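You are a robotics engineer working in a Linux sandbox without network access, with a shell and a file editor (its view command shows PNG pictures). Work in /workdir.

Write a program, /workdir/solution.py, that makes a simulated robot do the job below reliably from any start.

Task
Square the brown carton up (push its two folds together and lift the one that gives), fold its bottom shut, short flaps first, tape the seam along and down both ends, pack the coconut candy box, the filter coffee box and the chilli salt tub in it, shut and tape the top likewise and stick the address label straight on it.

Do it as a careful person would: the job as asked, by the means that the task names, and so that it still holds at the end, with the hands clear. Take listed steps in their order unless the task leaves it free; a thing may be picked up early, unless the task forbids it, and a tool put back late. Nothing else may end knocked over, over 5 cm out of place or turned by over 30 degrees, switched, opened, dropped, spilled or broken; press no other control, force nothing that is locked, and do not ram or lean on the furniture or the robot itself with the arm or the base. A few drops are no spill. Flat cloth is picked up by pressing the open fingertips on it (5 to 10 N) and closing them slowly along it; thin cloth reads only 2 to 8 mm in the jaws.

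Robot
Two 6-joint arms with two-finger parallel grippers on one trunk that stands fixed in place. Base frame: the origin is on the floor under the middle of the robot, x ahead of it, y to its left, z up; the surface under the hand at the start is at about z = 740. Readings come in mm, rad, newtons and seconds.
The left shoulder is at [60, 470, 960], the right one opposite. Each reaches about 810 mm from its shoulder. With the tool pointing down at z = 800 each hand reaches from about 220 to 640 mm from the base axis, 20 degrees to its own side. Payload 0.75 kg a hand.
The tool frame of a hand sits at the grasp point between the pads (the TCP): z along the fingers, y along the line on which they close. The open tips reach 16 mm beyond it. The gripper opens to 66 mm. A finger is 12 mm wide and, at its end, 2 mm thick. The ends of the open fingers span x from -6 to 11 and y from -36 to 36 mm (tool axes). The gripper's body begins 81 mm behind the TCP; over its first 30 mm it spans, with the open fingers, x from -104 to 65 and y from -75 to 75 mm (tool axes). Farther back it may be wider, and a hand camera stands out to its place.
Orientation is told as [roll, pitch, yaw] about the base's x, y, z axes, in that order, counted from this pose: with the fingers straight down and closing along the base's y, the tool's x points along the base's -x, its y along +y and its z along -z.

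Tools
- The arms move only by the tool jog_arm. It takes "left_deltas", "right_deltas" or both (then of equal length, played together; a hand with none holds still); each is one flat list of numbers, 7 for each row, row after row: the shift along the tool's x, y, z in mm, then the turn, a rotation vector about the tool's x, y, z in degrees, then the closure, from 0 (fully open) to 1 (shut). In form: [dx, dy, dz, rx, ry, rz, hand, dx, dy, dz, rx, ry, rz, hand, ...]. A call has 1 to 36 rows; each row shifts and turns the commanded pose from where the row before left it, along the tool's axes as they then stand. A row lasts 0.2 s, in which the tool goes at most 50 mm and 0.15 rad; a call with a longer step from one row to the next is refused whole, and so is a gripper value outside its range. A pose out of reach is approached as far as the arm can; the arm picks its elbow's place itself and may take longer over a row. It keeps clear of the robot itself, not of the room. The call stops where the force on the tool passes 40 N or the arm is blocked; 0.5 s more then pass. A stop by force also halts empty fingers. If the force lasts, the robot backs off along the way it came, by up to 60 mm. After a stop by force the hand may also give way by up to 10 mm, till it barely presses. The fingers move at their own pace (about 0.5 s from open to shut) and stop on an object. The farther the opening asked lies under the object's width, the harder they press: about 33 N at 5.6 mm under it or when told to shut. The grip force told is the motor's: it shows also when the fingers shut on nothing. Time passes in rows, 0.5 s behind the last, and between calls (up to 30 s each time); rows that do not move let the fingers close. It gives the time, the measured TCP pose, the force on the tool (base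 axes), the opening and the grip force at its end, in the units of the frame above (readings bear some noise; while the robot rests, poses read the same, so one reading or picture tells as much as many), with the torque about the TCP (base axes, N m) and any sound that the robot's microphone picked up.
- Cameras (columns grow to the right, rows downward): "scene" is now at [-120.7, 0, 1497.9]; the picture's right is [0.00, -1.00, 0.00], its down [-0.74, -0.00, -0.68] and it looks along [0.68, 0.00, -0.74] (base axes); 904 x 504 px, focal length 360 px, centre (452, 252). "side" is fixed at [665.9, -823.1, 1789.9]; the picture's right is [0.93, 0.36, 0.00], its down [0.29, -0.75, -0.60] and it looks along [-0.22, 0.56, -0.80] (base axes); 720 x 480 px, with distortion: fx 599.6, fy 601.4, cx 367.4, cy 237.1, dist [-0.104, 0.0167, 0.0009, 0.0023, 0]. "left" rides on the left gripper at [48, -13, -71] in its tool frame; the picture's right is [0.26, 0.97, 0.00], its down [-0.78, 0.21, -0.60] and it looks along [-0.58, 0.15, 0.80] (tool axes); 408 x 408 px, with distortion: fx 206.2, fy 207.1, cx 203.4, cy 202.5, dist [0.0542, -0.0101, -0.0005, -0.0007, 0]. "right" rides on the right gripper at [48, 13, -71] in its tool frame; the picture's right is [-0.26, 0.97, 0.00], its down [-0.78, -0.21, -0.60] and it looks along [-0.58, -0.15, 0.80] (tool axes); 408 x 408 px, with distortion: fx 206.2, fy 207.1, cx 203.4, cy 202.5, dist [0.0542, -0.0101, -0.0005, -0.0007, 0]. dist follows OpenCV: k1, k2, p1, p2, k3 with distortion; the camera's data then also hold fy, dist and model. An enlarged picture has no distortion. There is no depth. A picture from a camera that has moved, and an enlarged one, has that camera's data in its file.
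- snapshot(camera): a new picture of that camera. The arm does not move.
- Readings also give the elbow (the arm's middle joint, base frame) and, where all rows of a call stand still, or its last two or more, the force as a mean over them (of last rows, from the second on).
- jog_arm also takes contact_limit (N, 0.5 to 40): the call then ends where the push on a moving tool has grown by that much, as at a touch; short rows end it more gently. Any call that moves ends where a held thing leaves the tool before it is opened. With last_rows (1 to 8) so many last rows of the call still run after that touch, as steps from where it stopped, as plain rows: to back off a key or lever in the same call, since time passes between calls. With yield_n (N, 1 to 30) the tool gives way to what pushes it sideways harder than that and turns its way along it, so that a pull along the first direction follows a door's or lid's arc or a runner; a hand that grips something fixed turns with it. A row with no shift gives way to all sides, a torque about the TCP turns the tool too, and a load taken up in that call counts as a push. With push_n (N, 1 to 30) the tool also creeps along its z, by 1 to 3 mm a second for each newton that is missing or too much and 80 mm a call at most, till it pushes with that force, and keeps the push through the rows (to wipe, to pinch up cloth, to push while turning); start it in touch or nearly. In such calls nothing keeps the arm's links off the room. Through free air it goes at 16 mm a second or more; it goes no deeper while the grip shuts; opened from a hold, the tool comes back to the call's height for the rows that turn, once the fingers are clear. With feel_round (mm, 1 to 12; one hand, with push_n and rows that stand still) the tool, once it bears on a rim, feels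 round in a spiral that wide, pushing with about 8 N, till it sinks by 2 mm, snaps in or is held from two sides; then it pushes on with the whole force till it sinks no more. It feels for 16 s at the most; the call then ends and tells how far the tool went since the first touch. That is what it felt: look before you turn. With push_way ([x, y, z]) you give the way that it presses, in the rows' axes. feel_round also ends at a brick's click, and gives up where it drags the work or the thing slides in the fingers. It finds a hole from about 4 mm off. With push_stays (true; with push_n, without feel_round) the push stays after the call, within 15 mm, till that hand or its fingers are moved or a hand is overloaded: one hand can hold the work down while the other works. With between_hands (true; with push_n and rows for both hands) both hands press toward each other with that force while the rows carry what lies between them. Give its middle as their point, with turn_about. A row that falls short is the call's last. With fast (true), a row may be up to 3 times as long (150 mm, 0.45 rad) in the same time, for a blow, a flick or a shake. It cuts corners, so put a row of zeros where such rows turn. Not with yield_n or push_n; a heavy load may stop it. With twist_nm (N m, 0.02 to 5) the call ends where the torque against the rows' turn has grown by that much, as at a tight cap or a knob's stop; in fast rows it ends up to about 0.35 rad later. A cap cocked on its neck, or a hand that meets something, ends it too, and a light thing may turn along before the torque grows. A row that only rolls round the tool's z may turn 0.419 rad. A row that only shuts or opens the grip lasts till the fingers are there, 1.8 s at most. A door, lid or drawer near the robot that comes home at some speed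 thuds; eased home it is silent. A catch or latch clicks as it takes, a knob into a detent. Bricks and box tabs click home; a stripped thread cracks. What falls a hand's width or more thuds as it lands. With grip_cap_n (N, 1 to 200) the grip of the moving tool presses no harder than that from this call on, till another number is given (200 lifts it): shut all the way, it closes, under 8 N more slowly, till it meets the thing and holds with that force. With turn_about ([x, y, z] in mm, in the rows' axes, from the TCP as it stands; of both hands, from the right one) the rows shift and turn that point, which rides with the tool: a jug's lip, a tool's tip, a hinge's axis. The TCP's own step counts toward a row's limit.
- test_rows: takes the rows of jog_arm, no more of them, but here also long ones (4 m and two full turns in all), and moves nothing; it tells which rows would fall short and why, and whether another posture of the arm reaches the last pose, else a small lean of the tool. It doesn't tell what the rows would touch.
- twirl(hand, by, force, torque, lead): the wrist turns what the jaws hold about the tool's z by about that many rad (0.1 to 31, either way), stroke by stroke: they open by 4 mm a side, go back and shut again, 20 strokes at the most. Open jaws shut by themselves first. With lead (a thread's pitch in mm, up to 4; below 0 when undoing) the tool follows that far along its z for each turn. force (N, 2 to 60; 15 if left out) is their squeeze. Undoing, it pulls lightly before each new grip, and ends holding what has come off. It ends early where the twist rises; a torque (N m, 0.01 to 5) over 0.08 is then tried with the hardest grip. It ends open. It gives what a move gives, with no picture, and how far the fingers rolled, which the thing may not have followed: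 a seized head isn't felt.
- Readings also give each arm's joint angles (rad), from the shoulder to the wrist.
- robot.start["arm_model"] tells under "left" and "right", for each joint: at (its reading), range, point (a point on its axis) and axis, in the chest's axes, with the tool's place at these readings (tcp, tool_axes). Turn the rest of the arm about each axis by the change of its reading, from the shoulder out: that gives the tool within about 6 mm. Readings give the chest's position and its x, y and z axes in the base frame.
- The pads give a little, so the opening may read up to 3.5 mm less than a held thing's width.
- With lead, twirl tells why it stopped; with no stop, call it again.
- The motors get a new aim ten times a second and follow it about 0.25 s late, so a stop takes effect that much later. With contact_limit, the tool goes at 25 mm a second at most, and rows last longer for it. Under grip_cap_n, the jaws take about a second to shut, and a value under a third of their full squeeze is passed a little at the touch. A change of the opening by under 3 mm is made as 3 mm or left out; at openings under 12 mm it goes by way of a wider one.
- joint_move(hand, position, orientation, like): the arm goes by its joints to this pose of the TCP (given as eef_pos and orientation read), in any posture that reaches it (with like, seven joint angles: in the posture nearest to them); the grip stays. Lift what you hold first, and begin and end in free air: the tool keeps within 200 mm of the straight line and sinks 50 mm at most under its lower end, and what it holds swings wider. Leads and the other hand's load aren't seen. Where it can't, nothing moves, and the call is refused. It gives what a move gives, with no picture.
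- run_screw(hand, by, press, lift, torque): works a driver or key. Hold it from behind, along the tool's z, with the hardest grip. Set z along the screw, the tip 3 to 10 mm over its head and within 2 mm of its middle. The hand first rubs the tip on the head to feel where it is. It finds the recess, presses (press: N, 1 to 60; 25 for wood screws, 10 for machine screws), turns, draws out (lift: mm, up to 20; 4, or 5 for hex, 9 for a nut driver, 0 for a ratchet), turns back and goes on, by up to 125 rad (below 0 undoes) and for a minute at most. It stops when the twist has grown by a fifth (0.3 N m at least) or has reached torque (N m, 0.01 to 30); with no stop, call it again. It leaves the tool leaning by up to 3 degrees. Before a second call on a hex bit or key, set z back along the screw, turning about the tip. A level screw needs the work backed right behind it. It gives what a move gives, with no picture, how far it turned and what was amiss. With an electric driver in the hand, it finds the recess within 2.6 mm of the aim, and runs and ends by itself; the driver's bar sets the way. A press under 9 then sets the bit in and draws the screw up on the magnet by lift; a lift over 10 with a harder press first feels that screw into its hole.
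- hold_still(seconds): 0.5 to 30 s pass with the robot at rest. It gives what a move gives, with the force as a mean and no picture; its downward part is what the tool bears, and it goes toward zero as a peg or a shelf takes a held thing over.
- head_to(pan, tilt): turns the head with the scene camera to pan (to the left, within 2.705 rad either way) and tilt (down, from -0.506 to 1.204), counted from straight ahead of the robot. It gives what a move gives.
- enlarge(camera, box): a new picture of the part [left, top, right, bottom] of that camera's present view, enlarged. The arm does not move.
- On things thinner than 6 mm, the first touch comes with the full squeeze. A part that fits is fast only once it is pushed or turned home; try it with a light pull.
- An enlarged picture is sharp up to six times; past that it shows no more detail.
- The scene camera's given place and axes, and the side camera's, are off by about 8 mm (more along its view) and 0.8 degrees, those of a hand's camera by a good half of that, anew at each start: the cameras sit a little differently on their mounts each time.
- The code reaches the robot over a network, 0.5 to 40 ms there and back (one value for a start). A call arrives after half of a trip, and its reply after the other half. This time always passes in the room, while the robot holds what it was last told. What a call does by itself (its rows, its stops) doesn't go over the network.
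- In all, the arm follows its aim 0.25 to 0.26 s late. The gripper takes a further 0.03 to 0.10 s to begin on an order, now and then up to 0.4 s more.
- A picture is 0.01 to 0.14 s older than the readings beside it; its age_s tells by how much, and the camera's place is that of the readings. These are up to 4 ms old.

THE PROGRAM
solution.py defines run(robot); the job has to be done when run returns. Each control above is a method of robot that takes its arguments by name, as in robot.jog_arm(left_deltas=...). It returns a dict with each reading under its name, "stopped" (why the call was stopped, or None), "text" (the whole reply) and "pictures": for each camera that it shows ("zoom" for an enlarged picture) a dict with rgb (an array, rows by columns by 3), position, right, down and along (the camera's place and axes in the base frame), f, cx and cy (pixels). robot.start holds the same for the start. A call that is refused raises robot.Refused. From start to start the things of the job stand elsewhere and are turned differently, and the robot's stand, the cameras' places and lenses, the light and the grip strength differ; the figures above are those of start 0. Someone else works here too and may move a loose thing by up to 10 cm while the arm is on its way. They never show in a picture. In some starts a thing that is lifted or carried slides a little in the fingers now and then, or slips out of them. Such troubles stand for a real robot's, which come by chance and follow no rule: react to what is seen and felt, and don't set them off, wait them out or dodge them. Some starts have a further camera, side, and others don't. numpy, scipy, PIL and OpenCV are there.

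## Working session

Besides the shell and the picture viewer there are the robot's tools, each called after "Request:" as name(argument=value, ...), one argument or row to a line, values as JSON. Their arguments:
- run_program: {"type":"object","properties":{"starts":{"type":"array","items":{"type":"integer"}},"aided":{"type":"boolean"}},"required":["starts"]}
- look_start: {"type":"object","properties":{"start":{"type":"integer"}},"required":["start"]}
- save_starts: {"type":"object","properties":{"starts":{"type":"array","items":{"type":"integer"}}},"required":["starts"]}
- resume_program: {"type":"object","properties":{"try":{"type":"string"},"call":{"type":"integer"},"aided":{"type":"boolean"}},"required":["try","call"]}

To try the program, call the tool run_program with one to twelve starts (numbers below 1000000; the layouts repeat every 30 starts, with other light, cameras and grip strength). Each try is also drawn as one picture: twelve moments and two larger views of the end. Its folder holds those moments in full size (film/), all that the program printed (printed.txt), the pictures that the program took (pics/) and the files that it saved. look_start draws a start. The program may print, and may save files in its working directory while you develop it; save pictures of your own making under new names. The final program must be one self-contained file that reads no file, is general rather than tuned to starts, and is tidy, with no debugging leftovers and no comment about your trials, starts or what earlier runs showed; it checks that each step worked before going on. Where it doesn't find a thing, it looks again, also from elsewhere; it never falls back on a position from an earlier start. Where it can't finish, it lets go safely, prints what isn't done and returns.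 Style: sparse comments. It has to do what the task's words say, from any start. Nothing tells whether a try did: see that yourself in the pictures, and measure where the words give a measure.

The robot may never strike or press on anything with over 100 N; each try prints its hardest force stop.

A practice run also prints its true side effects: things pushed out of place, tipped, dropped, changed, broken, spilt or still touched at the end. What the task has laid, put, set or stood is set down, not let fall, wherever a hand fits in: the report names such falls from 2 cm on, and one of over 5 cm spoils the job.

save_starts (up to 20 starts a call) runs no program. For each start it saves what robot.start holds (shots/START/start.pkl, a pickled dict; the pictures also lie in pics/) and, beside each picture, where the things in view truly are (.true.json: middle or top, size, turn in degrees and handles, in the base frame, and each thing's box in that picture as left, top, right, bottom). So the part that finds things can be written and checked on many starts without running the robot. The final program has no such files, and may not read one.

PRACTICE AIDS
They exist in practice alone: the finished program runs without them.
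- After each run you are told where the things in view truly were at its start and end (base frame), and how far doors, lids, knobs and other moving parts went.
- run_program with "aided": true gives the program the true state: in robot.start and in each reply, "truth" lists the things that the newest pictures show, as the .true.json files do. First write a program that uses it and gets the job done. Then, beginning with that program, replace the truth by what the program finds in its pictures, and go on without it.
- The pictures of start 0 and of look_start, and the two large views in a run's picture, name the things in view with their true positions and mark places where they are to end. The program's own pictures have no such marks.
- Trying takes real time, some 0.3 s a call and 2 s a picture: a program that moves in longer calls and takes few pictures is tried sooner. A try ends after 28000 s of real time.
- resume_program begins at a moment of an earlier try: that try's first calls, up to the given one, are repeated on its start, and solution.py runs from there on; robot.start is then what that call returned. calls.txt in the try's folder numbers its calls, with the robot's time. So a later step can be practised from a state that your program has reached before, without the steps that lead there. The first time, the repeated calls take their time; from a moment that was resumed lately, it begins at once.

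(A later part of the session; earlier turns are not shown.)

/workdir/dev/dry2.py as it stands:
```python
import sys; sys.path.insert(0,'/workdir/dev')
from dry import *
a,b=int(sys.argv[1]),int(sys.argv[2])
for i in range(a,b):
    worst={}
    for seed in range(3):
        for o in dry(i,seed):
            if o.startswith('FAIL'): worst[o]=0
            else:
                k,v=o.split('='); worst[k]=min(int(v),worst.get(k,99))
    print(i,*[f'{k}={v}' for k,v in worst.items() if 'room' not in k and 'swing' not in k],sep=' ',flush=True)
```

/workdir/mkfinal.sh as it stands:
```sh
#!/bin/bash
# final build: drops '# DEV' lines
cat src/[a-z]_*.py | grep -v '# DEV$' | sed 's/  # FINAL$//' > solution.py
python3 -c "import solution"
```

```bash
cd /workdir && cat src/f_close.py src/z_run.py && sed -n 170,215p src/e_erect.py
```

```text
# ---------------------------------------------------------------- folding the flaps

LID, PINCH = LONG_HINGE + BOARD, 16
SHORT_DOWN, CREASED, FAR_DOWN, LONG_DOWN = (0, 55, 0, 55), (0, 55, 0, 90), (70, 90, 0, 90), (70, 90, 70, 90)


def on_flap(box, out, angle, radius, aside=ZERO):
    """A point on the outside of the upper flap whose wall faces `out`."""
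    hinge = out * vec(HALF_WIDTH, HALF_LENGTH, 0) + Z * (LONG_HINGE if out[0] else SHORT_HINGE)
    return box.at(*hinge + (Z * cos(angle) - out * sin(angle)) * radius + (out * cos(angle) + Z * sin(angle)) * BOARD + aside)


def fold_short_flaps(job):
    rig, box = job.rig, job.box

    def pair(angle, radius, force=0):
        dip = 20 + max(0, angle - 20) / 4
        return tuple(Way(on_flap(box, Y * s, angle, radius), box.R @ aimed(-90 * s, dip), 60,
                         box.R @ vec(0, s * cos(angle), sin(angle)) * -force) for s in (1, -1))

    fold = [pair(0, 62), pair(20, 62, 3), pair(40, 62, 3), pair(60, 50, 3), pair(80, 50, 3), pair(100, 50, 3)]
    rig.enter([pair(-45, 95), pair(-15, 65)] + fold)
    unmoved(job, job.flaps)
    rig.both(pair(-15, 65))
    rig.both(*fold, step=12)
    rig.wait(3)
    print('shorts', lags(job), truth_box(job))  # DEV
    short = max(arm.now.P[2] - arm.goal.P[2] for arm in rig.arms)
    rig.both(pair(70, 50), pair(30, 62), pair(-20, 80), step=20)
    if short > 12:
        raise Failed('the short flaps did not go down')


def crease(job):
    """Pinch the right short flap against its wall, so that it stays level by itself."""
    right, box = job.right, job.box

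    def way(lean, depth, inside, gap=OPEN):
        R = box.R @ frame(vec(0, sin(lean), -cos(lean)), -X)
        return Way(box.at(0, inside - HALF_LENGTH - 1, SHORT_HINGE - depth), R, gap)

    down = [way(5, -95, 25), way(5, -45, 25), way(5, 0, 22), way(15, 20, 20), way(20, 32, 16, 60)]
    right.enter(down)
    unmoved(job, job.flaps)
    right.go(*down[1:], step=14)
    right.go(way(20, 32, 12, 40), way(20, 32, 12, PINCH), hold=3)
    job.rig.wait(5)
    print('crease', lags(job), truth_box(job))  # DEV
    pinched = right.gap
    right.go(way(20, 32, 16), hold=2)
    right.go(*down[-2::-1], step=20)
    if pinched > 28:
        raise Failed('the short flap did not crease')


def holding_flaps(box, height=0):
    return Way(box.at(0, 78, LID + height), box.R @ aimed(-90, 30), OPEN)


def fold_long_flaps(job):
    """The left hand, astride the near flap, keeps the left short flap level until the far flap lies on it."""
    rig, left, right, box = job.rig, job.left, job.right, job.box

    def astride(y, z, gap=56):
        return Way(box.at(-68, y, SHORT_HINGE + z), box.R @ aimed(-90, 25), gap)

    def far(angle, radius, force=0):
        return Way(on_flap(box, X, angle, radius, Y * 20), box.R @ aimed(110, 46), 0,
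                   box.R @ vec(cos(angle), 0, sin(angle)) * -force)

    def near(angle, radius, force=0):
        return Way(on_flap(box, -X, angle, radius, Y * 78 + X * OPEN / 2), box.R @ aimed(-90, 30), OPEN,
                   box.R @ vec(-cos(angle), 0, sin(angle)) * -force)

    fold = [(0, 66, 0), (15, 66, 5), (40, 62, 5), (65, 54, 5), (90, 47, 8)]
    right.enter([far(-20, 110), far(-20, 72)] + [far(*f) for f in fold])
    unmoved(job, job.flaps)
    pin = astride(76, 0, 40)
    left.go(astride(150, 70), astride(80, 62))
    left.go(astride(76, 0), pin, pin.pushing(-Z * 12), step=12, hold=1)
    print('pin', lags(job), truth_box(job))  # DEV
    right.go(far(-20, 72))
    brace = box.R @ X * (job.flaps < FAR_DOWN)
    rig.both(*[(pin.pushing(brace * force * cos(angle) - Z * 12), far(angle, radius, force))
               for angle, radius, force in fold], step=12, hold=1)
    print('far', lags(job), truth_box(job))  # DEV
    try:
        if right.miss > 13:
            raise Failed('the far long flap did not go down')
        unmoved(job, FAR_DOWN, leeway=20)
    except Failed:
        right.go(right.now, right.now.moved(box.R @ vec(90, 0, 20)), far(-20, 110), step=10)
        left.go(pin, astride(76, 30, 44), astride(78, 66, 44), astride(150, 70), step=15)
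        raise
    left.go(pin, astride(76, 30, 44), astride(78, 66, 44), step=15)
    rig.both(*[(near(angle, radius, force), far(*fold[-1]).pushing(box.R @ X * -force * cos(angle) - Z * 10))
               for angle, radius, force in fold], step=12, hold=1)
    print('near', lags(job), truth_box(job))  # DEV
    if left.miss > 17:
        raise Failed('the near long flap did not go down')
    left.go(holding_flaps(box).pushing(-Z * 14))
    right.go(far(*fold[-1][:2]), far(60, 70), far(60, 70).moved(vec(0, -140, 50)))
    print('held', lags(job), truth_box(job))  # DEV
    unmoved(job, CREASED, SHUT, leeway=20)
    if job.flaps != SHUT:
        raise Failed('the long flaps still stand')


def hold_flaps(job):
    """Press both long flaps down from above, unless the left hand is on them already."""
    left = job.left
    if left.parked:
        box = centred(job, LONG_DOWN)
        left.enter([holding_flaps(box, 80).moved(Y * 100), holding_flaps(box, 70), holding_flaps(box)])
        left.go(holding_flaps(box, 70))
        left.go(holding_flaps(box), holding_flaps(box).pushing(-Z * 14), step=10, hold=1)
    if left.now.P[2] - left.goal.P[2] > 10:
        raise Failed('the long flaps do not lie flat')


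def shut(job):
    """Fold the flaps in their order, from as far as they are seen to be folded."""
    if not job.folded:
        see_box(job, STRAIGHT, *(SHORT_DOWN, FAR_DOWN, LONG_DOWN) * bool(job.tries))
        centred(job, job.flaps)
        if job.flaps < FAR_DOWN:
            fold_short_flaps(job)
            see_box(job, SHORT_DOWN)
            crease(job)
            see_box(job, CREASED)
        fold_long_flaps(job)
        job.folded = True
    hold_flaps(job)


# ---------------------------------------------------------------- the job

STEPS = [('finding the things', survey, 2), ('squaring the carton up', square_up, 5), ('standing it bottom up', stand, 3),
         ('folding the bottom shut', shut, 4), ('taping the bottom', tape, 8), ('turning the carton upright', turn_over, 3),
         ('packing the goods', pack, 8), ('folding the top shut', shut, 4), ('taping the top', tape, 8),
         ('sticking the label on', stick_label, 4)]


def let_go(job):
    """Put the tape gun down if it is in the hand, and park both arms."""
    for _ in range(3):
        try:
            job.right.check_hold()
            if job.gun and job.right.held:
                clear_gun(job)
                put_gun_back(job)
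            job.gun = None
            return job.rig.withdraw()
        except TROUBLES as failure:
            print('While letting go:', failure)
    with suppress(*TROUBLES):
        job.rig.park()


def attempt(job, name, step, tries):
    tries = min(tries, TRIES)  # DEV
    for job.tries in range(tries):
        try:
            step(job)
            return True
        except TROUBLES as failure:
            print(f'Trouble {name}: {failure}.')
            trouble(job, failure)  # DEV
            let_go(job)
    return False


def run(robot):
    job = Job(Rig(robot))
    begin(job)  # DEV
    for done, step in enumerate(STEPS):
        if done < job.done: continue  # DEV
        if done >= LAST: return  # DEV
        if not attempt(job, *step):
            print('Not done:', ', '.join(name for name, _, _ in STEPS[done:]) + '.')
            return
        job.done = done + 1; mark(job, step[1].__name__)  # DEV
    print('The carton is packed, taped and labelled.')
# ---------------------------------------------------------------- standing and turning the carton

INVERTED, UPRIGHT = TABLE + LONG_HINGE + FLAP, TABLE + LONG_HINGE + BOARD


def fit_box(sight, guess, upper, corner):
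    """Whether a standing carton with these folds of its upper flaps is seen, how well it matches, and where."""
    z, count = guess.P[2], 3 if corner else 4
    lower = STRAIGHT if z == INVERTED else SHUT

    def shape(x, y, yaw, angle=corner):
        return Pose(vec(x, y, z), Rz(yaw)).place(carton_shape(angle, upper, lower))

    starts = [(*guess.P[:2] + d, guess.yaw, 90)[:count] for d in ((0, 0), (40, 0), (-40, 0), (0, 40), (0, -40))]
    x, quality = sight.fit([(shape, ['card'], ['table'])], starts, (8, 8, 4, 4)[:count], doubt=vec(40, 40, 5, 9)[:count])
    explained, share = sight.explained(shape(*x), 'card'), sight.share(shape(*x), 'card')
    print('  fit', upper, x.round(1), round(quality, 2), round(explained, 2), round(explained + share, 2))  # DEV
    return quality >= .88 and explained >= .8, explained + share, Pose(vec(*x[:2], z), Rz(x[2])), upper


def see_box(job, *folds, corner=90):
    """Where the standing carton is; job.box holds the guess, and job.flaps gets the likeliest of the folds."""
    def find(sight):
        if job.gun_left:
            sight.ignore([job.gun_left.place(GUN_ROLL)])
        seen, _, box, upper = max((fit_box(sight, job.box, upper, corner) for upper in folds), key=lambda fit: fit[:2])
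        print('box', np.r_[box.P[:2], box.yaw].round(1), seen, upper, truth_box(job))  # DEV
        if not seen:
            raise Failed('the standing carton is not seen')
        return box, upper

    job.box, job.flaps = search(job.rig, find, job.box.P + Z * 20, 440)
    return job.box


def unmoved(job, *folds, leeway=12):
    before = job.box
    box = see_box(job, *folds)
    print('unmoved', (box.P - before.P).round(1), round(box.yaw - before.yaw, 1))  # DEV
    if norm(box.P - before.P) > leeway or abs(box.yaw - before.yaw) > leeway / 2:
        raise Failed('the carton has been moved')
    job.box = before


def at_ends(pose, reach, dip, roll, gap=58):
    """Both hands before the end walls; roll turns them about the carton's length."""
```

```bash
cd /workdir && ./mkfinal.sh && cp solution.py keep/sol_116.py && cp -r src keep/src_116 && (timeout 550 python3 dev/dry2.py 0 15 > /tmp/dry_a.txt 2>&1 & timeout 550 python3 dev/dry2.py 15 30 > /tmp/dry_b.txt 2>&1; wait); tail -20 /tmp/dry_a.txt /tmp/dry_b.txt
```

```text
tail: option used in invalid context -- 2
```

```bash
cd /workdir && cat /tmp/dry_a.txt | tail -n 25; cat /tmp/dry_b.txt | tail -n 25; cmp solution.py keep/sol_116.py; grep -c DEV solution.py; awk 'length>130' solution.py | wc -l; grep -n '#' solution.py | head -50; python3 -m pyflakes solution.py 2>&1 | head
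```

```text
0 3shut.crease/jump.r-jumpbox=5 5turn_over.turn_over.r-things=0 1square_up.square.l-things=1
1 1square_up.crack.r-things=-6 3shut.crease/jump.r-jumpbox=5
2 1square_up.crack.l-things=3 1square_up.square.l-things=3
3 1square_up.square.l-things=0
4 6pack.pick.l-things=0
5 1square_up.square.l-things=3
6 3shut.crease/jump.r-jumpbox=7
7 7shut.crease/jump.r-jumpbox=8
8
9 3shut.crease/jump.r-jumpbox=6 5turn_over.turn_over.r-things=3
10
11 FAIL 7shut ['shut', 'fold_short_flaps'] the left arm has no way through [[420.0, -55.0, 906.0], [416.0, -104.0=0 8tape.run_tape/jump.l-jumpbox=-6 FAIL 4tape ['tape', 'run_tape'] the right arm cannot reach [436. -67. 882.]=0
12 5turn_over.turn_over.r-things=0 1square_up.crack.r-things=2
13 1square_up.crack.r-things=-1 5turn_over.turn_over.r-things=2
14 5turn_over.turn_over.r-things=0
15 1square_up.square.l-things=3
16 6pack.pick.l-things=2
17
18
19 1square_up.square.l-things=1 5turn_over.turn_over.r-things=0 1square_up.crack.r-things=-4
20
21
22
23
24 1square_up.withdraw.r-things=-3 1square_up.crack.r-things=-12 1square_up.square.r-things=1 3shut.crease/jump.r-jumpbox=5
25 1square_up.square.l-things=-2 6pack.pick.l-things=3
26 1square_up.square.l-things=2 1square_up.crack.l-things=1
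27 1square_up.square.l-things=3 2stand.stand.l-things=1 3shut.crease/jump.r-jumpbox=6
28
29 7shut.crease/jump.r-jumpbox=7
0
0
24:# ---------------------------------------------------------------- geometry
99:# ---------------------------------------------------------------- arm model
161:# ---------------------------------------------------------------- motion
448:# ---------------------------------------------------------------- shapes
551:# ---------------------------------------------------------------- vision
864:# ---------------------------------------------------------------- finding the bearings
1025:# ---------------------------------------------------------------- squaring the carton up
1181:# ---------------------------------------------------------------- standing and turning the carton
1321:# ---------------------------------------------------------------- folding the flaps
1450:# ---------------------------------------------------------------- the tape gun
1655:# ---------------------------------------------------------------- taping
1780:# ---------------------------------------------------------------- turning the carton upright
1837:# ---------------------------------------------------------------- packing
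1841:# The right end stays empty, for the short flap there is bent far in.
2041:# ---------------------------------------------------------------- the label
2149:# ---------------------------------------------------------------- the job
python3.13: No module named pyflakes
```

Request:
run_program(
  starts=[218,219,220,221,222,223,224,225,226,227,228,229],
)

```text
start 218: the program ran to its end; ended at 856 s after 567 calls; force stops 0; side effects: none; picture: runs/116_start218/film.png
truly, at the start (base frame, mm): coconut candy box middle [340.0, 183.0, 757.0], turned -98.0 degrees; brown carton inside top [405.0, -70.0, 823.0], turned -90.0 degrees; filter coffee box middle [407.0, 370.0, 760.0], turned 150.0 degrees; chilli salt tub middle [477.0, 95.0, 763.0], turned -31.0 degrees; address label middle [555.0, 210.0, 815.0], turned -90.0 degrees; label feeder middle [581.0, 210.0, 777.0], turned -90.0 degrees; brown carton left bottom flap middle [363.0, -40.0, 748.0], turned to 0.0 degrees (shut 90.0, open 0.0); brown carton front bottom flap middle [359.0, -70.0, 742.0], turned to 0.0 degrees (shut 90.0, open 0.0); brown carton back bottom flap middle [359.0, -230.0, 751.0], turned to 0.0 degrees (shut 90.0, open 0.0); brown carton left wall middle [450.0, -40.0, 748.0], turned to 2.0 degrees (shut 90.0, open 0.0); brown carton right bottom flap middle [363.0, -260.0, 745.0], turned to -0.0 degrees (shut 90.0, open 0.0); brown carton back wall middle [450.0, -230.0, 751.0], turned to 178.0 degrees (shut 90.0, open 0.0); brown carton right wall middle [450.0, -260.0, 745.0], turned to 2.0 degrees (shut 90.0, open 0.0); brown carton left top flap middle [537.0, -40.0, 748.0], turned to 0.0 degrees (shut 90.0, open 0.0); brown carton front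 top flap middle [541.0, -70.0, 742.0], turned to 0.0 degrees (shut 90.0, open 0.0); brown carton back top flap middle [541.0, -230.0, 751.0], turned to 0.0 degrees (shut 90.0, open 0.0)
truly, at the end (base frame, mm): brown carton middle [439.0, -219.0, 792.0], turned -91.0 degrees; coconut candy box middle [375.0, -157.0, 764.0], turned 180.0 degrees; brown carton inside top [357.0, -218.0, 748.0], turned -91.0 degrees; filter coffee box middle [392.0, -222.0, 765.0], turned -1.0 degrees; chilli salt tub middle [306.0, -217.0, 766.0], turned 149.0 degrees; address label middle [319.0, -216.0, 845.0], turned -180.0 degrees; brown carton right top flap middle [358.0, -287.0, 837.0], turned to 93.6 degrees (shut 90.0, open 0.0); brown carton front top flap middle [398.0, -218.0, 843.0], turned to 90.3 degrees (shut 90.0, open 0.0); brown carton back top flap middle [316.0, -212.0, 843.0], turned to 90.3 degrees (shut 90.0, open 0.0); brown carton right wall middle [356.0, -327.0, 792.0], turned to 91.7 degrees (shut 90.0, open 0.0); brown carton left top flap middle [357.0, -144.0, 839.0], turned to 90.0 degrees (shut 90.0, open 0.0)
truly, parts that move: brown carton left bottom flap turns from 90 (shut) to 0 (open) degrees: 0 at the start, 0 to 106 on the way, 89.7 at the end; brown carton front bottom flap turns from 90 (shut) to 0 (open) degrees: 0 at the start, 0 to 90.3 on the way, 90 at the end; brown carton back bottom flap turns from 90 (shut) to 0 (open) degrees: 0 at the start, 0 to 90.9 on the way, 90 at the end; brown carton left wall turns from 90 (shut) to 0 (open) degrees: 2 at the start, 2 to 135 on the way, 91.7 at the end; brown carton right bottom flap turns from 90 (shut) to 0 (open) degrees: -0 at the start, -0 to 160.1 on the way, 89.7 at the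 end; brown carton back wall turns from 90 (shut) to 0 (open) degrees: 178 at the start, 45 to 178 on the way, 88.3 at the end; brown carton right wall turns from 90 (shut) to 0 (open) degrees: 2 at the start, 2 to 135 on the way, 91.7 at the end; brown carton left top flap turns from 90 (shut) to 0 (open) degrees: 0 at the start, -0.5 to 105.9 on the way, 90 at the end
The carton is packed, taped and labelled.

start 219: the program ran to its end; ended at 924 s after 637 calls; force stops 0; side effects: none; picture: runs/116_start219/film.png
truly, at the start (base frame, mm): brown carton middle [423.0, -155.0, 742.0], turned -73.0 degrees; coconut candy box middle [386.0, 130.0, 757.0], turned -12.0 degrees; brown carton inside top [380.0, -168.0, 823.0], turned -73.0 degrees; filter coffee box middle [393.0, 253.0, 760.0], turned -83.0 degrees; chilli salt tub middle [314.0, 228.0, 763.0], turned -176.0 degrees; address label middle [526.0, 139.0, 815.0], turned -73.0 degrees; brown carton left wall middle [414.0, -126.0, 748.0], turned to 2.0 degrees (shut 90.0, open 0.0); brown carton left bottom flap middle [331.0, -151.0, 748.0], turned to 0.0 degrees (shut 90.0, open 0.0); brown carton front bottom flap middle [336.0, -181.0, 742.0], turned to 0.0 degrees (shut 90.0, open 0.0); brown carton left top flap middle [498.0, -100.0, 748.0], turned to 0.0 degrees (shut 90.0, open 0.0); brown carton front top flap middle [510.0, -128.0, 742.0], turned to 0.0 degrees (shut 90.0, open 0.0); brown carton back wall middle [470.0, -308.0, 751.0], turned to 178.0 degrees (shut 90.0, open 0.0); brown carton back bottom flap middle [382.0, -334.0, 751.0], turned to 0.0 degrees (shut 90.0, open 0.0); brown carton right wall middle [478.0, -337.0, 745.0], turned to 2.0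 degrees (shut 90.0, open 0.0); brown carton right bottom flap middle [395.0, -362.0, 745.0], turned to -0.0 degrees (shut 90.0, open 0.0); brown carton back top flap middle [557.0, -281.0, 751.0], turned to 0.0 degrees (shut 90.0, open 0.0)
truly, at the end (base frame, mm): brown carton middle [443.0, -212.0, 792.0], turned -90.0 degrees; coconut candy box middle [378.0, -151.0, 764.0], turned 1.0 degrees; brown carton inside top [361.0, -212.0, 748.0], turned -90.0 degrees; filter coffee box middle [395.0, -217.0, 765.0], turned 0.0 degrees; chilli salt tub middle [309.0, -211.0, 766.0], turned 7.0 degrees; address label middle [326.0, -208.0, 845.0], turned -180.0 degrees; brown carton right top flap middle [363.0, -280.0, 837.0], turned to 93.4 degrees (shut 90.0, open 0.0); brown carton front top flap middle [402.0, -212.0, 843.0], turned to 90.3 degrees (shut 90.0, open 0.0); brown carton back top flap middle [320.0, -206.0, 843.0], turned to 90.3 degrees (shut 90.0, open 0.0); brown carton right wall middle [362.0, -321.0, 792.0], turned to 92.2 degrees (shut 90.0, open 0.0); brown carton left top flap middle [359.0, -138.0, 839.0], turned to 90.0 degrees (shut 90.0, open 0.0); red tape gun middle [453.0, -504.0, 769.0], turned 13.0 degrees
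truly, parts that move: brown carton left wall turns from 90 (shut) to 0 (open) degrees: 2 at the start, 2 to 135 on the way, 92.2 at the end; brown carton left bottom flap turns from 90 (shut) to 0 (open) degrees: 0 at the start, 0 to 105.5 on the way, 89.7 at the end; brown carton front bottom flap turns from 90 (shut) to 0 (open) degrees: 0 at the start, -1.5 to 90.4 on the way, 90 at the end; brown carton left top flap turns from 90 (shut) to 0 (open) degrees: 0 at the start, -0.3 to 105.6 on the way, 90 at the end; brown carton front top flap turns from 90 (shut) to 0 (open) degrees: 0 at the start, -1.9 to 90.4 on the way, 90.3 at the end; brown carton back wall turns from 90 (shut) to 0 (open) degrees: 178 at the start, 45 to 178 on the way, 87.8 at the end; brown carton back bottom flap turns from 90 (shut) to 0 (open) degrees: 0 at the start, -1.1 to 90.7 on the way, 90 at the end; brown carton right wall turns from 90 (shut) to 0 (open) degrees: 2 at the start, 2 to 135 on the way, 92.2 at the end
Trouble packing the goods: the coconut candy box has been moved.
Trouble packing the goods: the coconut candy box has slipped out of the fingers.
The carton is packed, taped and labelled.

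start 220: the program ran to its end; ended at 983 s after 696 calls; force stops 0; side effects: none; picture: runs/116_start220/film.png
truly, at the start (base frame, mm): brown carton middle [450.0, -70.0, 742.0], turned -90.0 degrees; coconut candy box middle [433.0, 153.0, 757.0], turned 78.0 degrees; brown carton inside top [405.0, -70.0, 823.0], turned -90.0 degrees; filter coffee box middle [309.0, 340.0, 760.0], turned -100.0 degrees; chilli salt tub middle [482.0, 348.0, 763.0], turned 55.0 degrees; address label middle [555.0, 210.0, 815.0], turned -90.0 degrees; label feeder middle [581.0, 210.0, 777.0], turned -90.0 degrees; brown carton left bottom flap middle [363.0, -40.0, 748.0], turned to 0.0 degrees (shut 90.0, open 0.0); brown carton front bottom flap middle [359.0, -70.0, 742.0], turned to 0.0 degrees (shut 90.0, open 0.0); brown carton back bottom flap middle [359.0, -230.0, 751.0], turned to 0.0 degrees (shut 90.0, open 0.0); brown carton left wall middle [450.0, -40.0, 748.0], turned to 2.0 degrees (shut 90.0, open 0.0); brown carton right bottom flap middle [363.0, -260.0, 745.0], turned to -0.0 degrees (shut 90.0, open 0.0); brown carton back wall middle [450.0, -230.0, 751.0], turned to 178.0 degrees (shut 90.0, open 0.0); brown carton right wall middle [450.0, -260.0, 745.0], turned to 2.0 degrees (shut 90.0, open 0.0); brown carton left top flap middle [537.0, -40.0, 748.0], turned to 0.0 degrees (shut 90.0, open 0.0); brown carton front top flap middle [541.0, -70.0, 742.0], turned to 0.0 degrees (shut 90.0, open 0.0)
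truly, at the end (base frame, mm): brown carton middle [455.0, -213.0, 792.0], turned -89.0 degrees; coconut candy box middle [389.0, -155.0, 764.0], turned 3.0 degrees; brown carton inside top [373.0, -215.0, 748.0], turned -89.0 degrees; filter coffee box middle [408.0, -220.0, 765.0], turned -178.0 degrees; chilli salt tub middle [320.0, -219.0, 766.0], turned -120.0 degrees; address label middle [333.0, -213.0, 845.0], turned -179.0 degrees; brown carton right top flap middle [375.0, -285.0, 837.0], turned to 93.1 degrees (shut 90.0, open 0.0); brown carton front top flap middle [414.0, -214.0, 843.0], turned to 89.6 degrees (shut 90.0, open 0.0); brown carton back top flap middle [332.0, -214.0, 843.0], turned to 90.3 degrees (shut 90.0, open 0.0); brown carton right wall middle [376.0, -326.0, 792.0], turned to 90.7 degrees (shut 90.0, open 0.0); red tape gun middle [464.0, -476.0, 769.0], turned 14.0 degrees; brown carton left top flap middle [371.0, -143.0, 839.0], turned to 90.0 degrees (shut 90.0, open 0.0)
truly, parts that move: brown carton left bottom flap turns from 90 (shut) to 0 (open) degrees: 0 at the start, 0 to 106.2 on the way, 89.7 at the end; brown carton front bottom flap turns from 90 (shut) to 0 (open) degrees: 0 at the start, 0 to 90.3 on the way, 90 at the end; brown carton back bottom flap turns from 90 (shut) to 0 (open) degrees: 0 at the start, 0 to 90.6 on the way, 90 at the end; brown carton left wall turns from 90 (shut) to 0 (open) degrees: 2 at the start, 2 to 135 on the way, 90.7 at the end; brown carton right bottom flap turns from 90 (shut) to 0 (open) degrees: -0 at the start, -0 to 157.3 on the way, 89.7 at the end; brown carton back wall turns from 90 (shut) to 0 (open) degrees: 178 at the start, 45 to 178 on the way, 89.3 at the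 end; brown carton right wall turns from 90 (shut) to 0 (open) degrees: 2 at the start, 2 to 135 on the way, 90.7 at the end; brown carton left top flap turns from 90 (shut) to 0 (open) degrees: 0 at the start, -0.4 to 106.1 on the way, 90 at the end
Trouble packing the goods: the coconut candy box is not well in the fingers.
Trouble packing the goods: the coconut candy box is not well in the fingers.
Trouble packing the goods: the coconut candy box is not well in the fingers.
Trouble packing the goods: the coconut candy box is not well in the fingers.
Trouble packing the goods: the coconut candy box is not well in the fingers.
Trouble packing the goods: the coconut candy box is not well in the fingers.
Trouble packing the goods: the coconut candy box is not well in the fingers.
The carton is packed, taped and labelled.

start 221: the program ran to its end; ended at 878 s after 574 calls; force stops 0; side effects: none; picture: runs/116_start221/film.png
truly, at the start (base frame, mm): brown carton middle [447.0, -99.0, 742.0], turned -83.0 degrees; coconut candy box middle [392.0, 90.0, 757.0], turned -6.0 degrees; brown carton inside top [402.0, -104.0, 823.0], turned -83.0 degrees; filter coffee box middle [498.0, 270.0, 760.0], turned -174.0 degrees; chilli salt tub middle [526.0, 96.0, 763.0], turned -132.0 degrees; address label middle [659.0, 167.0, 815.0], turned -79.0 degrees; brown carton back wall middle [466.0, -257.0, 751.0], turned to 178.0 degrees (shut 90.0, open 0.0); brown carton back bottom flap middle [376.0, -269.0, 751.0], turned to 0.0 degrees (shut 90.0, open 0.0); brown carton front bottom flap middle [356.0, -110.0, 742.0], turned to 0.0 degrees (shut 90.0, open 0.0); brown carton left bottom flap middle [356.0, -80.0, 748.0], turned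 to 0.0 degrees (shut 90.0, open 0.0); brown carton left wall middle [443.0, -69.0, 748.0], turned to 2.0 degrees (shut 90.0, open 0.0); brown carton back top flap middle [557.0, -246.0, 751.0], turned to 0.0 degrees (shut 90.0, open 0.0); brown carton front top flap middle [537.0, -87.0, 742.0], turned to 0.0 degrees (shut 90.0, open 0.0); brown carton left top flap middle [530.0, -58.0, 748.0], turned to 0.0 degrees (shut 90.0, open 0.0); label feeder middle [684.0, 172.0, 777.0], turned -79.0 degrees; leaflet middle [764.0, -169.0, 873.0], turned -91.0 degrees
truly, at the end (base frame, mm): brown carton middle [483.0, -198.0, 792.0], turned -93.0 degrees; coconut candy box middle [425.0, -135.0, 764.0], turned -4.0 degrees; brown carton inside top [402.0, -194.0, 748.0], turned -93.0 degrees; filter coffee box middle [436.0, -202.0, 765.0], turned 178.0 degrees; chilli salt tub middle [355.0, -192.0, 767.0], turned 135.0 degrees; address label middle [361.0, -190.0, 845.0], turned 177.0 degrees; brown carton right top flap middle [399.0, -264.0, 837.0], turned to 92.5 degrees (shut 90.0, open 0.0); brown carton front top flap middle [443.0, -196.0, 843.0], turned to 90.2 degrees (shut 90.0, open 0.0); brown carton back top flap middle [361.0, -189.0, 843.0], turned to 90.3 degrees (shut 90.0, open 0.0); brown carton right wall middle [396.0, -304.0, 792.0], turned to 90.8 degrees (shut 90.0, open 0.0); brown carton left top flap middle [404.0, -122.0, 839.0], turned to 90.0 degrees (shut 90.0, open 0.0)
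truly, parts that move: brown carton back wall turns from 90 (shut) to 0 (open) degrees: 178 at the start, 45 to 178 on the way, 89.2 at the end; brown carton back bottom flap turns from 90 (shut) to 0 (open) degrees: 0 at the start, 0 to 91 on the way, 90 at the end; brown carton front bottom flap turns from 90 (shut) to 0 (open) degrees: 0 at the start, 0 to 90.3 on the way, 90 at the end; brown carton left bottom flap turns from 90 (shut) to 0 (open) degrees: 0 at the start, 0 to 106.4 on the way, 89.7 at the end; brown carton left wall turns from 90 (shut) to 0 (open) degrees: 2 at the start, 2 to 135 on the way, 90.8 at the end; brown carton back top flap turns from 90 (shut) to 0 (open) degrees: 0 at the start, -0.5 to 90.4 on the way, 90.3 at the end; brown carton front top flap turns from 90 (shut) to 0 (open) degrees: 0 at the start, -1.4 to 90.4 on the way, 90.2 at the end; brown carton left top flap turns from 90 (shut) to 0 (open) degrees: 0 at the start, -1.3 to 105.7 on the way, 90 at the end
The carton is packed, taped and labelled.

start 222: the program ran to its end; ended at 847 s after 553 calls; force stops 0; side effects: none; picture: runs/116_start222/film.png
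truly, at the start (base frame, mm): brown carton middle [400.0, -120.0, 742.0], turned -90.0 degrees; coconut candy box middle [320.0, 60.0, 757.0], turned 0.0 degrees; brown carton inside top [355.0, -120.0, 823.0], turned -90.0 degrees; filter coffee box middle [437.0, 260.0, 760.0], turned 0.0 degrees; chilli salt tub middle [282.0, 302.0, 763.0], turned 103.0 degrees; address label middle [505.0, 160.0, 815.0], turned -90.0 degrees; label feeder middle [531.0, 160.0, 777.0], turned -90.0 degrees; brown carton left bottom flap middle [313.0, -90.0, 748.0], turned to 0.0 degrees (shut 90.0, open 0.0); brown carton front bottom flap middle [309.0, -120.0, 742.0], turned to 0.0 degrees (shut 90.0, open 0.0); brown carton left wall middle [400.0, -90.0, 748.0], turned to 2.0 degrees (shut 90.0, open 0.0); brown carton back bottom flap middle [309.0, -280.0, 751.0], turned to 0.0 degrees (shut 90.0, open 0.0); brown carton left top flap middle [487.0, -90.0, 748.0], turned to 0.0 degrees (shut 90.0, open 0.0); brown carton right bottom flap middle [313.0, -310.0, 745.0], turned to -0.0 degrees (shut 90.0, open 0.0); brown carton back wall middle [400.0, -280.0, 751.0], turned to 178.0 degrees (shut 90.0, open 0.0); brown carton front top flap middle [491.0, -120.0, 742.0], turned to 0.0 degrees (shut 90.0, open 0.0); brown carton right wall middle [400.0, -310.0, 745.0], turned to 2.0 degrees (shut 90.0, open 0.0)
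truly, at the end (base frame, mm): brown carton middle [434.0, -217.0, 792.0], turned -94.0 degrees; coconut candy box middle [370.0, -155.0, 764.0], turned -6.0 degrees; brown carton inside top [353.0, -211.0, 748.0], turned -94.0 degrees; filter coffee box middle [387.0, -220.0, 765.0], turned -3.0 degrees; chilli salt tub middle [301.0, -211.0, 767.0], turned -49.0 degrees; address label middle [313.0, -209.0, 845.0], turned 177.0 degrees; brown carton right top flap middle [348.0, -283.0, 837.0], turned to 92.5 degrees (shut 90.0, open 0.0); brown carton front top flap middle [394.0, -214.0, 843.0], turned to 90.2 degrees (shut 90.0, open 0.0); brown carton back top flap middle [312.0, -210.0, 843.0], turned to 90.3 degrees (shut 90.0, open 0.0); brown carton right wall middle [345.0, -323.0, 792.0], turned to 89.6 degrees (shut 90.0, open 0.0)
truly, parts that move: brown carton left bottom flap turns from 90 (shut) to 0 (open) degrees: 0 at the start, 0 to 106.6 on the way, 89.7 at the end; brown carton front bottom flap turns from 90 (shut) to 0 (open) degrees: 0 at the start, 0 to 90.3 on the way, 90 at the end; brown carton left wall turns from 90 (shut) to 0 (open) degrees: 2 at the start, 2 to 135 on the way, 89.6 at the end; brown carton back bottom flap turns from 90 (shut) to 0 (open) degrees: 0 at the start, 0 to 90.7 on the way, 90 at the end; brown carton left top flap turns from 90 (shut) to 0 (open) degrees: 0 at the start, -0.4 to 106.1 on the way, 90 at the end; brown carton right bottom flap turns from 90 (shut) to 0 (open) degrees: -0 at the start, -0 to 160.1 on the way, 89.7 at the end; brown carton back wall turns from 90 (shut) to 0 (open) degrees: 178 at the start, 45 to 178 on the way, 90.4 at the end; brown carton front top flap turns from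 90 (shut) to 0 (open) degrees: 0 at the start, -1.5 to 90.6 on the way, 90.2 at the end
Trouble packing the goods: joint_move was refused: it found no way there; nothing moved.
The carton is packed, taped and labelled.

start 223: the program ran to its end; ended at 848 s after 550 calls; force stops 0; side effects: none; picture: runs/116_start223/film.png
truly, at the start (base frame, mm): brown carton middle [317.0, -172.0, 742.0], turned -91.0 degrees; coconut candy box middle [488.0, 19.0, 757.0], turned -22.0 degrees; brown carton inside top [273.0, -171.0, 823.0], turned -91.0 degrees; filter coffee box middle [253.0, 222.0, 760.0], turned 152.0 degrees; chilli salt tub middle [305.0, 68.0, 763.0], turned 34.0 degrees; address label middle [471.0, 180.0, 815.0], turned -80.0 degrees; brown carton left wall middle [318.0, -142.0, 748.0], turned to 2.0 degrees (shut 90.0, open 0.0); brown carton left top flap middle [405.0, -144.0, 748.0], turned to 0.0 degrees (shut 90.0, open 0.0); brown carton left bottom flap middle [231.0, -140.0, 748.0], turned to 0.0 degrees (shut 90.0, open 0.0); brown carton front top flap middle [409.0, -174.0, 742.0], turned to 0.0 degrees (shut 90.0, open 0.0); brown carton front bottom flap middle [226.0, -170.0, 742.0], turned to 0.0 degrees (shut 90.0, open 0.0); brown carton back wall middle [314.0, -332.0, 751.0], turned to 178.0 degrees (shut 90.0, open 0.0); brown carton back top flap middle [405.0, -334.0, 751.0], turned to 0.0 degrees (shut 90.0, open 0.0); brown carton back bottom flap middle [223.0, -330.0, 751.0], turned to 0.0 degrees (shut 90.0, open 0.0); label feeder middle [496.0, 185.0, 777.0], turned -80.0 degrees; leaflet middle [712.0, -263.0, 873.0], turned -90.0 degrees
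truly, at the end (base frame, mm): brown carton middle [445.0, -211.0, 792.0], turned -89.0 degrees; coconut candy box middle [381.0, -150.0, 764.0], turned 1.0 degrees; brown carton inside top [363.0, -212.0, 748.0], turned -89.0 degrees; filter coffee box middle [397.0, -216.0, 765.0], turned -179.0 degrees; chilli salt tub middle [313.0, -216.0, 768.0], turned -176.0 degrees; address label middle [325.0, -210.0, 845.0], turned -179.0 degrees; brown carton right top flap middle [365.0, -281.0, 836.0], turned to 94.5 degrees (shut 90.0, open 0.0); brown carton front top flap middle [404.0, -212.0, 843.0], turned to 90.2 degrees (shut 90.0, open 0.0); brown carton back top flap middle [322.0, -208.0, 843.0], turned to 90.3 degrees (shut 90.0, open 0.0); brown carton right wall middle [364.0, -322.0, 792.0], turned to 91.4 degrees (shut 90.0, open 0.0); brown carton left top flap middle [361.0, -139.0, 839.0], turned to 90.0 degrees (shut 90.0, open 0.0)
truly, parts that move: brown carton left wall turns from 90 (shut) to 0 (open) degrees: 2 at the start, 2 to 135 on the way, 91.4 at the end; brown carton left top flap turns from 90 (shut) to 0 (open) degrees: 0 at the start, -1.6 to 105.8 on the way, 90 at the end; brown carton left bottom flap turns from 90 (shut) to 0 (open) degrees: 0 at the start, 0 to 105.7 on the way, 89.7 at the end; brown carton front top flap turns from 90 (shut) to 0 (open) degrees: 0 at the start, -0.3 to 90.5 on the way, 90.2 at the end; brown carton front bottom flap turns from 90 (shut) to 0 (open) degrees: 0 at the start, 0 to 90.3 on the way, 90 at the end; brown carton back wall turns from 90 (shut) to 0 (open) degrees: 178 at the start, 45 to 178 on the way, 88.6 at the end; brown carton back top flap turns from 90 (shut) to 0 (open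) degrees: 0 at the start, -0.3 to 90.4 on the way, 90.3 at the end; brown carton back bottom flap turns from 90 (shut) to 0 (open) degrees: 0 at the start, 0 to 90.6 on the way, 90 at the end
The carton is packed, taped and labelled.

start 224: the program ran to its end; ended at 886 s after 590 calls; force stops 0; side effects: none; picture: runs/116_start224/film.png
truly, at the start (base frame, mm): brown carton middle [400.0, -70.0, 742.0], turned -90.0 degrees; coconut candy box middle [340.0, 151.0, 757.0], turned -47.0 degrees; brown carton inside top [355.0, -70.0, 823.0], turned -90.0 degrees; filter coffee box middle [300.0, 336.0, 760.0], turned 100.0 degrees; chilli salt tub middle [428.0, 280.0, 763.0], turned 5.0 degrees; address label middle [505.0, 210.0, 815.0], turned -90.0 degrees; brown carton left wall middle [400.0, -40.0, 748.0], turned to 2.0 degrees (shut 90.0, open 0.0); brown carton back wall middle [400.0, -230.0, 751.0], turned to 178.0 degrees (shut 90.0, open 0.0); brown carton front bottom flap middle [309.0, -70.0, 742.0], turned to 0.0 degrees (shut 90.0, open 0.0); brown carton left bottom flap middle [313.0, -40.0, 748.0], turned to 0.0 degrees (shut 90.0, open 0.0); brown carton front top flap middle [491.0, -70.0, 742.0], turned to 0.0 degrees (shut 90.0, open 0.0); brown carton left top flap middle [487.0, -40.0, 748.0], turned to 0.0 degrees (shut 90.0, open 0.0); brown carton back bottom flap middle [309.0, -230.0, 751.0], turned to 0.0 degrees (shut 90.0, open 0.0); brown carton back top flap middle [491.0, -230.0, 751.0], turned to 0.0 degrees (shut 90.0, open 0.0); label feeder middle [531.0, 210.0, 777.0], turned -90.0 degrees; leaflet middle [779.0, -150.0, 873.0], turned -90.0 degrees
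truly, at the end (base frame, mm): brown carton middle [445.0, -214.0, 792.0], turned -89.0 degrees; coconut candy box middle [379.0, -154.0, 764.0], turned 2.0 degrees; brown carton inside top [364.0, -215.0, 748.0], turned -89.0 degrees; filter coffee box middle [398.0, -219.0, 765.0], turned -180.0 degrees; chilli salt tub middle [311.0, -221.0, 768.0], turned 65.0 degrees; address label middle [325.0, -212.0, 845.0], turned -179.0 degrees; brown carton right top flap middle [365.0, -284.0, 838.0], turned to 92.2 degrees (shut 90.0, open 0.0); brown carton front top flap middle [405.0, -215.0, 843.0], turned to 90.2 degrees (shut 90.0, open 0.0); brown carton back top flap middle [322.0, -211.0, 843.0], turned to 90.3 degrees (shut 90.0, open 0.0); brown carton right wall middle [364.0, -325.0, 792.0], turned to 91.5 degrees (shut 90.0, open 0.0); red tape gun middle [429.0, -481.0, 769.0], turned 11.0 degrees; brown carton left top flap middle [362.0, -142.0, 839.0], turned to 90.0 degrees (shut 90.0, open 0.0)
truly, parts that move: brown carton left wall turns from 90 (shut) to 0 (open) degrees: 2 at the start, 2 to 135 on the way, 91.5 at the end; brown carton back wall turns from 90 (shut) to 0 (open) degrees: 178 at the start, 45 to 178 on the way, 88.5 at the end; brown carton front bottom flap turns from 90 (shut) to 0 (open) degrees: 0 at the start, 0 to 90.4 on the way, 90 at the end; brown carton left bottom flap turns from 90 (shut) to 0 (open) degrees: 0 at the start, 0 to 105.6 on the way, 89.7 at the end; brown carton front top flap turns from 90 (shut) to 0 (open) degrees: 0 at the start, -0.5 to 90.4 on the way, 90.2 at the end; brown carton left top flap turns from 90 (shut) to 0 (open) degrees: 0 at the start, -0.4 to 105.7 on the way, 90 at the end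; brown carton back bottom flap turns from 90 (shut) to 0 (open) degrees: 0 at the start, 0 to 90.8 on the way, 90 at the end; brown carton back top flap turns from 90 (shut) to 0 (open) degrees: 0 at the start, -0.8 to 90.3 on the way, 90.3 at the end
Trouble packing the goods: the coconut candy box is not well in the fingers.
The carton is packed, taped and labelled.

start 225: the program ran to its end; ended at 885 s after 591 calls; force stops 0; side effects: none; picture: runs/116_start225/film.png
truly, at the start (base frame, mm): brown carton middle [453.0, -127.0, 742.0], turned -95.0 degrees; coconut candy box middle [371.0, 88.0, 757.0], turned -156.0 degrees; brown carton inside top [409.0, -123.0, 823.0], turned -95.0 degrees; filter coffee box middle [424.0, 221.0, 760.0], turned -11.0 degrees; chilli salt tub middle [514.0, 58.0, 763.0], turned 10.0 degrees; address label middle [622.0, 110.0, 815.0], turned -91.0 degrees; brown carton front bottom flap middle [362.0, -119.0, 742.0], turned to 0.0 degrees (shut 90.0, open 0.0); brown carton left bottom flap middle [369.0, -90.0, 748.0], turned to 0.0 degrees (shut 90.0, open 0.0); brown carton back bottom flap middle [350.0, -279.0, 751.0], turned to 0.0 degrees (shut 90.0, open 0.0); brown carton left wall middle [456.0, -97.0, 748.0], turned to 2.0 degrees (shut 90.0, open 0.0); brown carton back wall middle [441.0, -286.0, 751.0], turned to 178.0 degrees (shut 90.0, open 0.0); brown carton right bottom flap middle [351.0, -309.0, 745.0], turned to -0.0 degrees (shut 90.0, open 0.0); brown carton right wall middle [439.0, -316.0, 745.0], turned to 2.0 degrees (shut 90.0, open 0.0); brown carton left top flap middle [543.0, -104.0, 748.0], turned to 0.0 degrees (shut 90.0, open 0.0); brown carton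 front top flap middle [545.0, -134.0, 742.0], turned to 0.0 degrees (shut 90.0, open 0.0); brown carton back top flap middle [532.0, -293.0, 751.0], turned to 0.0 degrees (shut 90.0, open 0.0)
truly, at the end (base frame, mm): brown carton middle [440.0, -200.0, 792.0], turned -94.0 degrees; coconut candy box middle [384.0, -136.0, 764.0], turned 176.0 degrees; brown carton inside top [358.0, -194.0, 748.0], turned -94.0 degrees; filter coffee box middle [393.0, -200.0, 765.0], turned -4.0 degrees; chilli salt tub middle [305.0, -190.0, 767.0], turned -143.0 degrees; address label middle [319.0, -188.0, 845.0], turned 176.0 degrees; brown carton right top flap middle [354.0, -263.0, 836.0], turned to 94.2 degrees (shut 90.0, open 0.0); brown carton front top flap middle [399.0, -197.0, 843.0], turned to 90.3 degrees (shut 90.0, open 0.0); brown carton back top flap middle [317.0, -187.0, 843.0], turned to 90.3 degrees (shut 90.0, open 0.0); brown carton right wall middle [350.0, -303.0, 792.0], turned to 91.2 degrees (shut 90.0, open 0.0); red tape gun middle [486.0, -474.0, 769.0], turned 7.0 degrees
truly, parts that move: brown carton front bottom flap turns from 90 (shut) to 0 (open) degrees: 0 at the start, 0 to 90.3 on the way, 90 at the end; brown carton left bottom flap turns from 90 (shut) to 0 (open) degrees: 0 at the start, 0 to 106.2 on the way, 89.7 at the end; brown carton back bottom flap turns from 90 (shut) to 0 (open) degrees: 0 at the start, 0 to 90.9 on the way, 90 at the end; brown carton left wall turns from 90 (shut) to 0 (open) degrees: 2 at the start, 2 to 135 on the way, 91.2 at the end; brown carton back wall turns from 90 (shut) to 0 (open) degrees: 178 at the start, 45 to 178 on the way, 88.8 at the end; brown carton right bottom flap turns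 from 90 (shut) to 0 (open) degrees: -0 at the start, -0 to 160.3 on the way, 89.7 at the end; brown carton right wall turns from 90 (shut) to 0 (open) degrees: 2 at the start, 2 to 135 on the way, 91.2 at the end; brown carton left top flap turns from 90 (shut) to 0 (open) degrees: 0 at the start, -0.5 to 106 on the way, 90 at the end
Trouble packing the goods: the coconut candy box has slipped out of the fingers.
The carton is packed, taped and labelled.

start 226: the program ran to its end; ended at 882 s after 584 calls; force stops 1, the hardest at 40 N; side effects: none; picture: runs/116_start226/film.png
truly, at the start (base frame, mm): brown carton middle [450.0, -120.0, 742.0], turned -90.0 degrees; coconut candy box middle [414.0, 209.0, 757.0], turned 0.0 degrees; brown carton inside top [405.0, -120.0, 823.0], turned -90.0 degrees; filter coffee box middle [431.0, 281.0, 760.0], turned 179.0 degrees; chilli salt tub middle [314.0, 302.0, 763.0], turned 32.0 degrees; address label middle [555.0, 160.0, 815.0], turned -90.0 degrees; brown carton left bottom flap middle [363.0, -90.0, 748.0], turned to 0.0 degrees (shut 90.0, open 0.0); brown carton front bottom flap middle [359.0, -120.0, 742.0], turned to 0.0 degrees (shut 90.0, open 0.0); brown carton left wall middle [450.0, -90.0, 748.0], turned to 2.0 degrees (shut 90.0, open 0.0); label feeder middle [581.0, 160.0, 777.0], turned -90.0 degrees; brown carton back bottom flap middle [359.0, -280.0, 751.0], turned to 0.0 degrees (shut 90.0, open 0.0); brown carton left top flap middle [537.0, -90.0, 748.0], turned to 0.0 degrees (shut 90.0, open 0.0); brown carton front top flap middle [541.0, -120.0, 742.0], turned to 0.0 degrees (shut 90.0, open 0.0); brown carton back wall middle [450.0, -280.0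, 751.0], turned to 178.0 degrees (shut 90.0, open 0.0); brown carton right wall middle [450.0, -310.0, 745.0], turned to 2.0 degrees (shut 90.0, open 0.0); brown carton back top flap middle [541.0, -280.0, 751.0], turned to 0.0 degrees (shut 90.0, open 0.0)
truly, at the end (base frame, mm): brown carton middle [441.0, -195.0, 792.0], turned -94.0 degrees; coconut candy box middle [383.0, -133.0, 764.0], turned -4.0 degrees; brown carton inside top [360.0, -190.0, 748.0], turned -94.0 degrees; filter coffee box middle [394.0, -197.0, 765.0], turned 176.0 degrees; chilli salt tub middle [307.0, -186.0, 766.0], turned -120.0 degrees; address label middle [321.0, -183.0, 845.0], turned 177.0 degrees; brown carton right top flap middle [356.0, -259.0, 838.0], turned to 91.5 degrees (shut 90.0, open 0.0); brown carton front top flap middle [401.0, -192.0, 843.0], turned to 90.2 degrees (shut 90.0, open 0.0); brown carton back top flap middle [319.0, -184.0, 843.0], turned to 90.3 degrees (shut 90.0, open 0.0); brown carton right wall middle [352.0, -300.0, 792.0], turned to 91.1 degrees (shut 90.0, open 0.0)
truly, parts that move: brown carton left bottom flap turns from 90 (shut) to 0 (open) degrees: 0 at the start, 0 to 106.3 on the way, 89.7 at the end; brown carton front bottom flap turns from 90 (shut) to 0 (open) degrees: 0 at the start, 0 to 90.3 on the way, 90 at the end; brown carton left wall turns from 90 (shut) to 0 (open) degrees: 2 at the start, 2 to 135 on the way, 91.1 at the end; brown carton back bottom flap turns from 90 (shut) to 0 (open) degrees: 0 at the start, 0 to 90.9 on the way, 90 at the end; brown carton left top flap turns from 90 (shut) to 0 (open) degrees: 0 at the start, -0.3 to 106.1 on the way, 90 at the end; brown carton front top flap turns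 from 90 (shut) to 0 (open) degrees: 0 at the start, -1.9 to 90.4 on the way, 90.2 at the end; brown carton back wall turns from 90 (shut) to 0 (open) degrees: 178 at the start, 45 to 178 on the way, 88.9 at the end; brown carton right wall turns from 90 (shut) to 0 (open) degrees: 2 at the start, 2 to 135 on the way, 91.1 at the end
Trouble squaring the carton up: stopped in row 2 (right hand): the force on the tool passed its limit at 40 N (the readings are from after the stop); the commanded pose is now the measured one.
The carton is packed, taped and labelled.

start 227: the program ran to its end; ended at 945 s after 620 calls; force stops 0; side effects: none; picture: runs/116_start227/film.png
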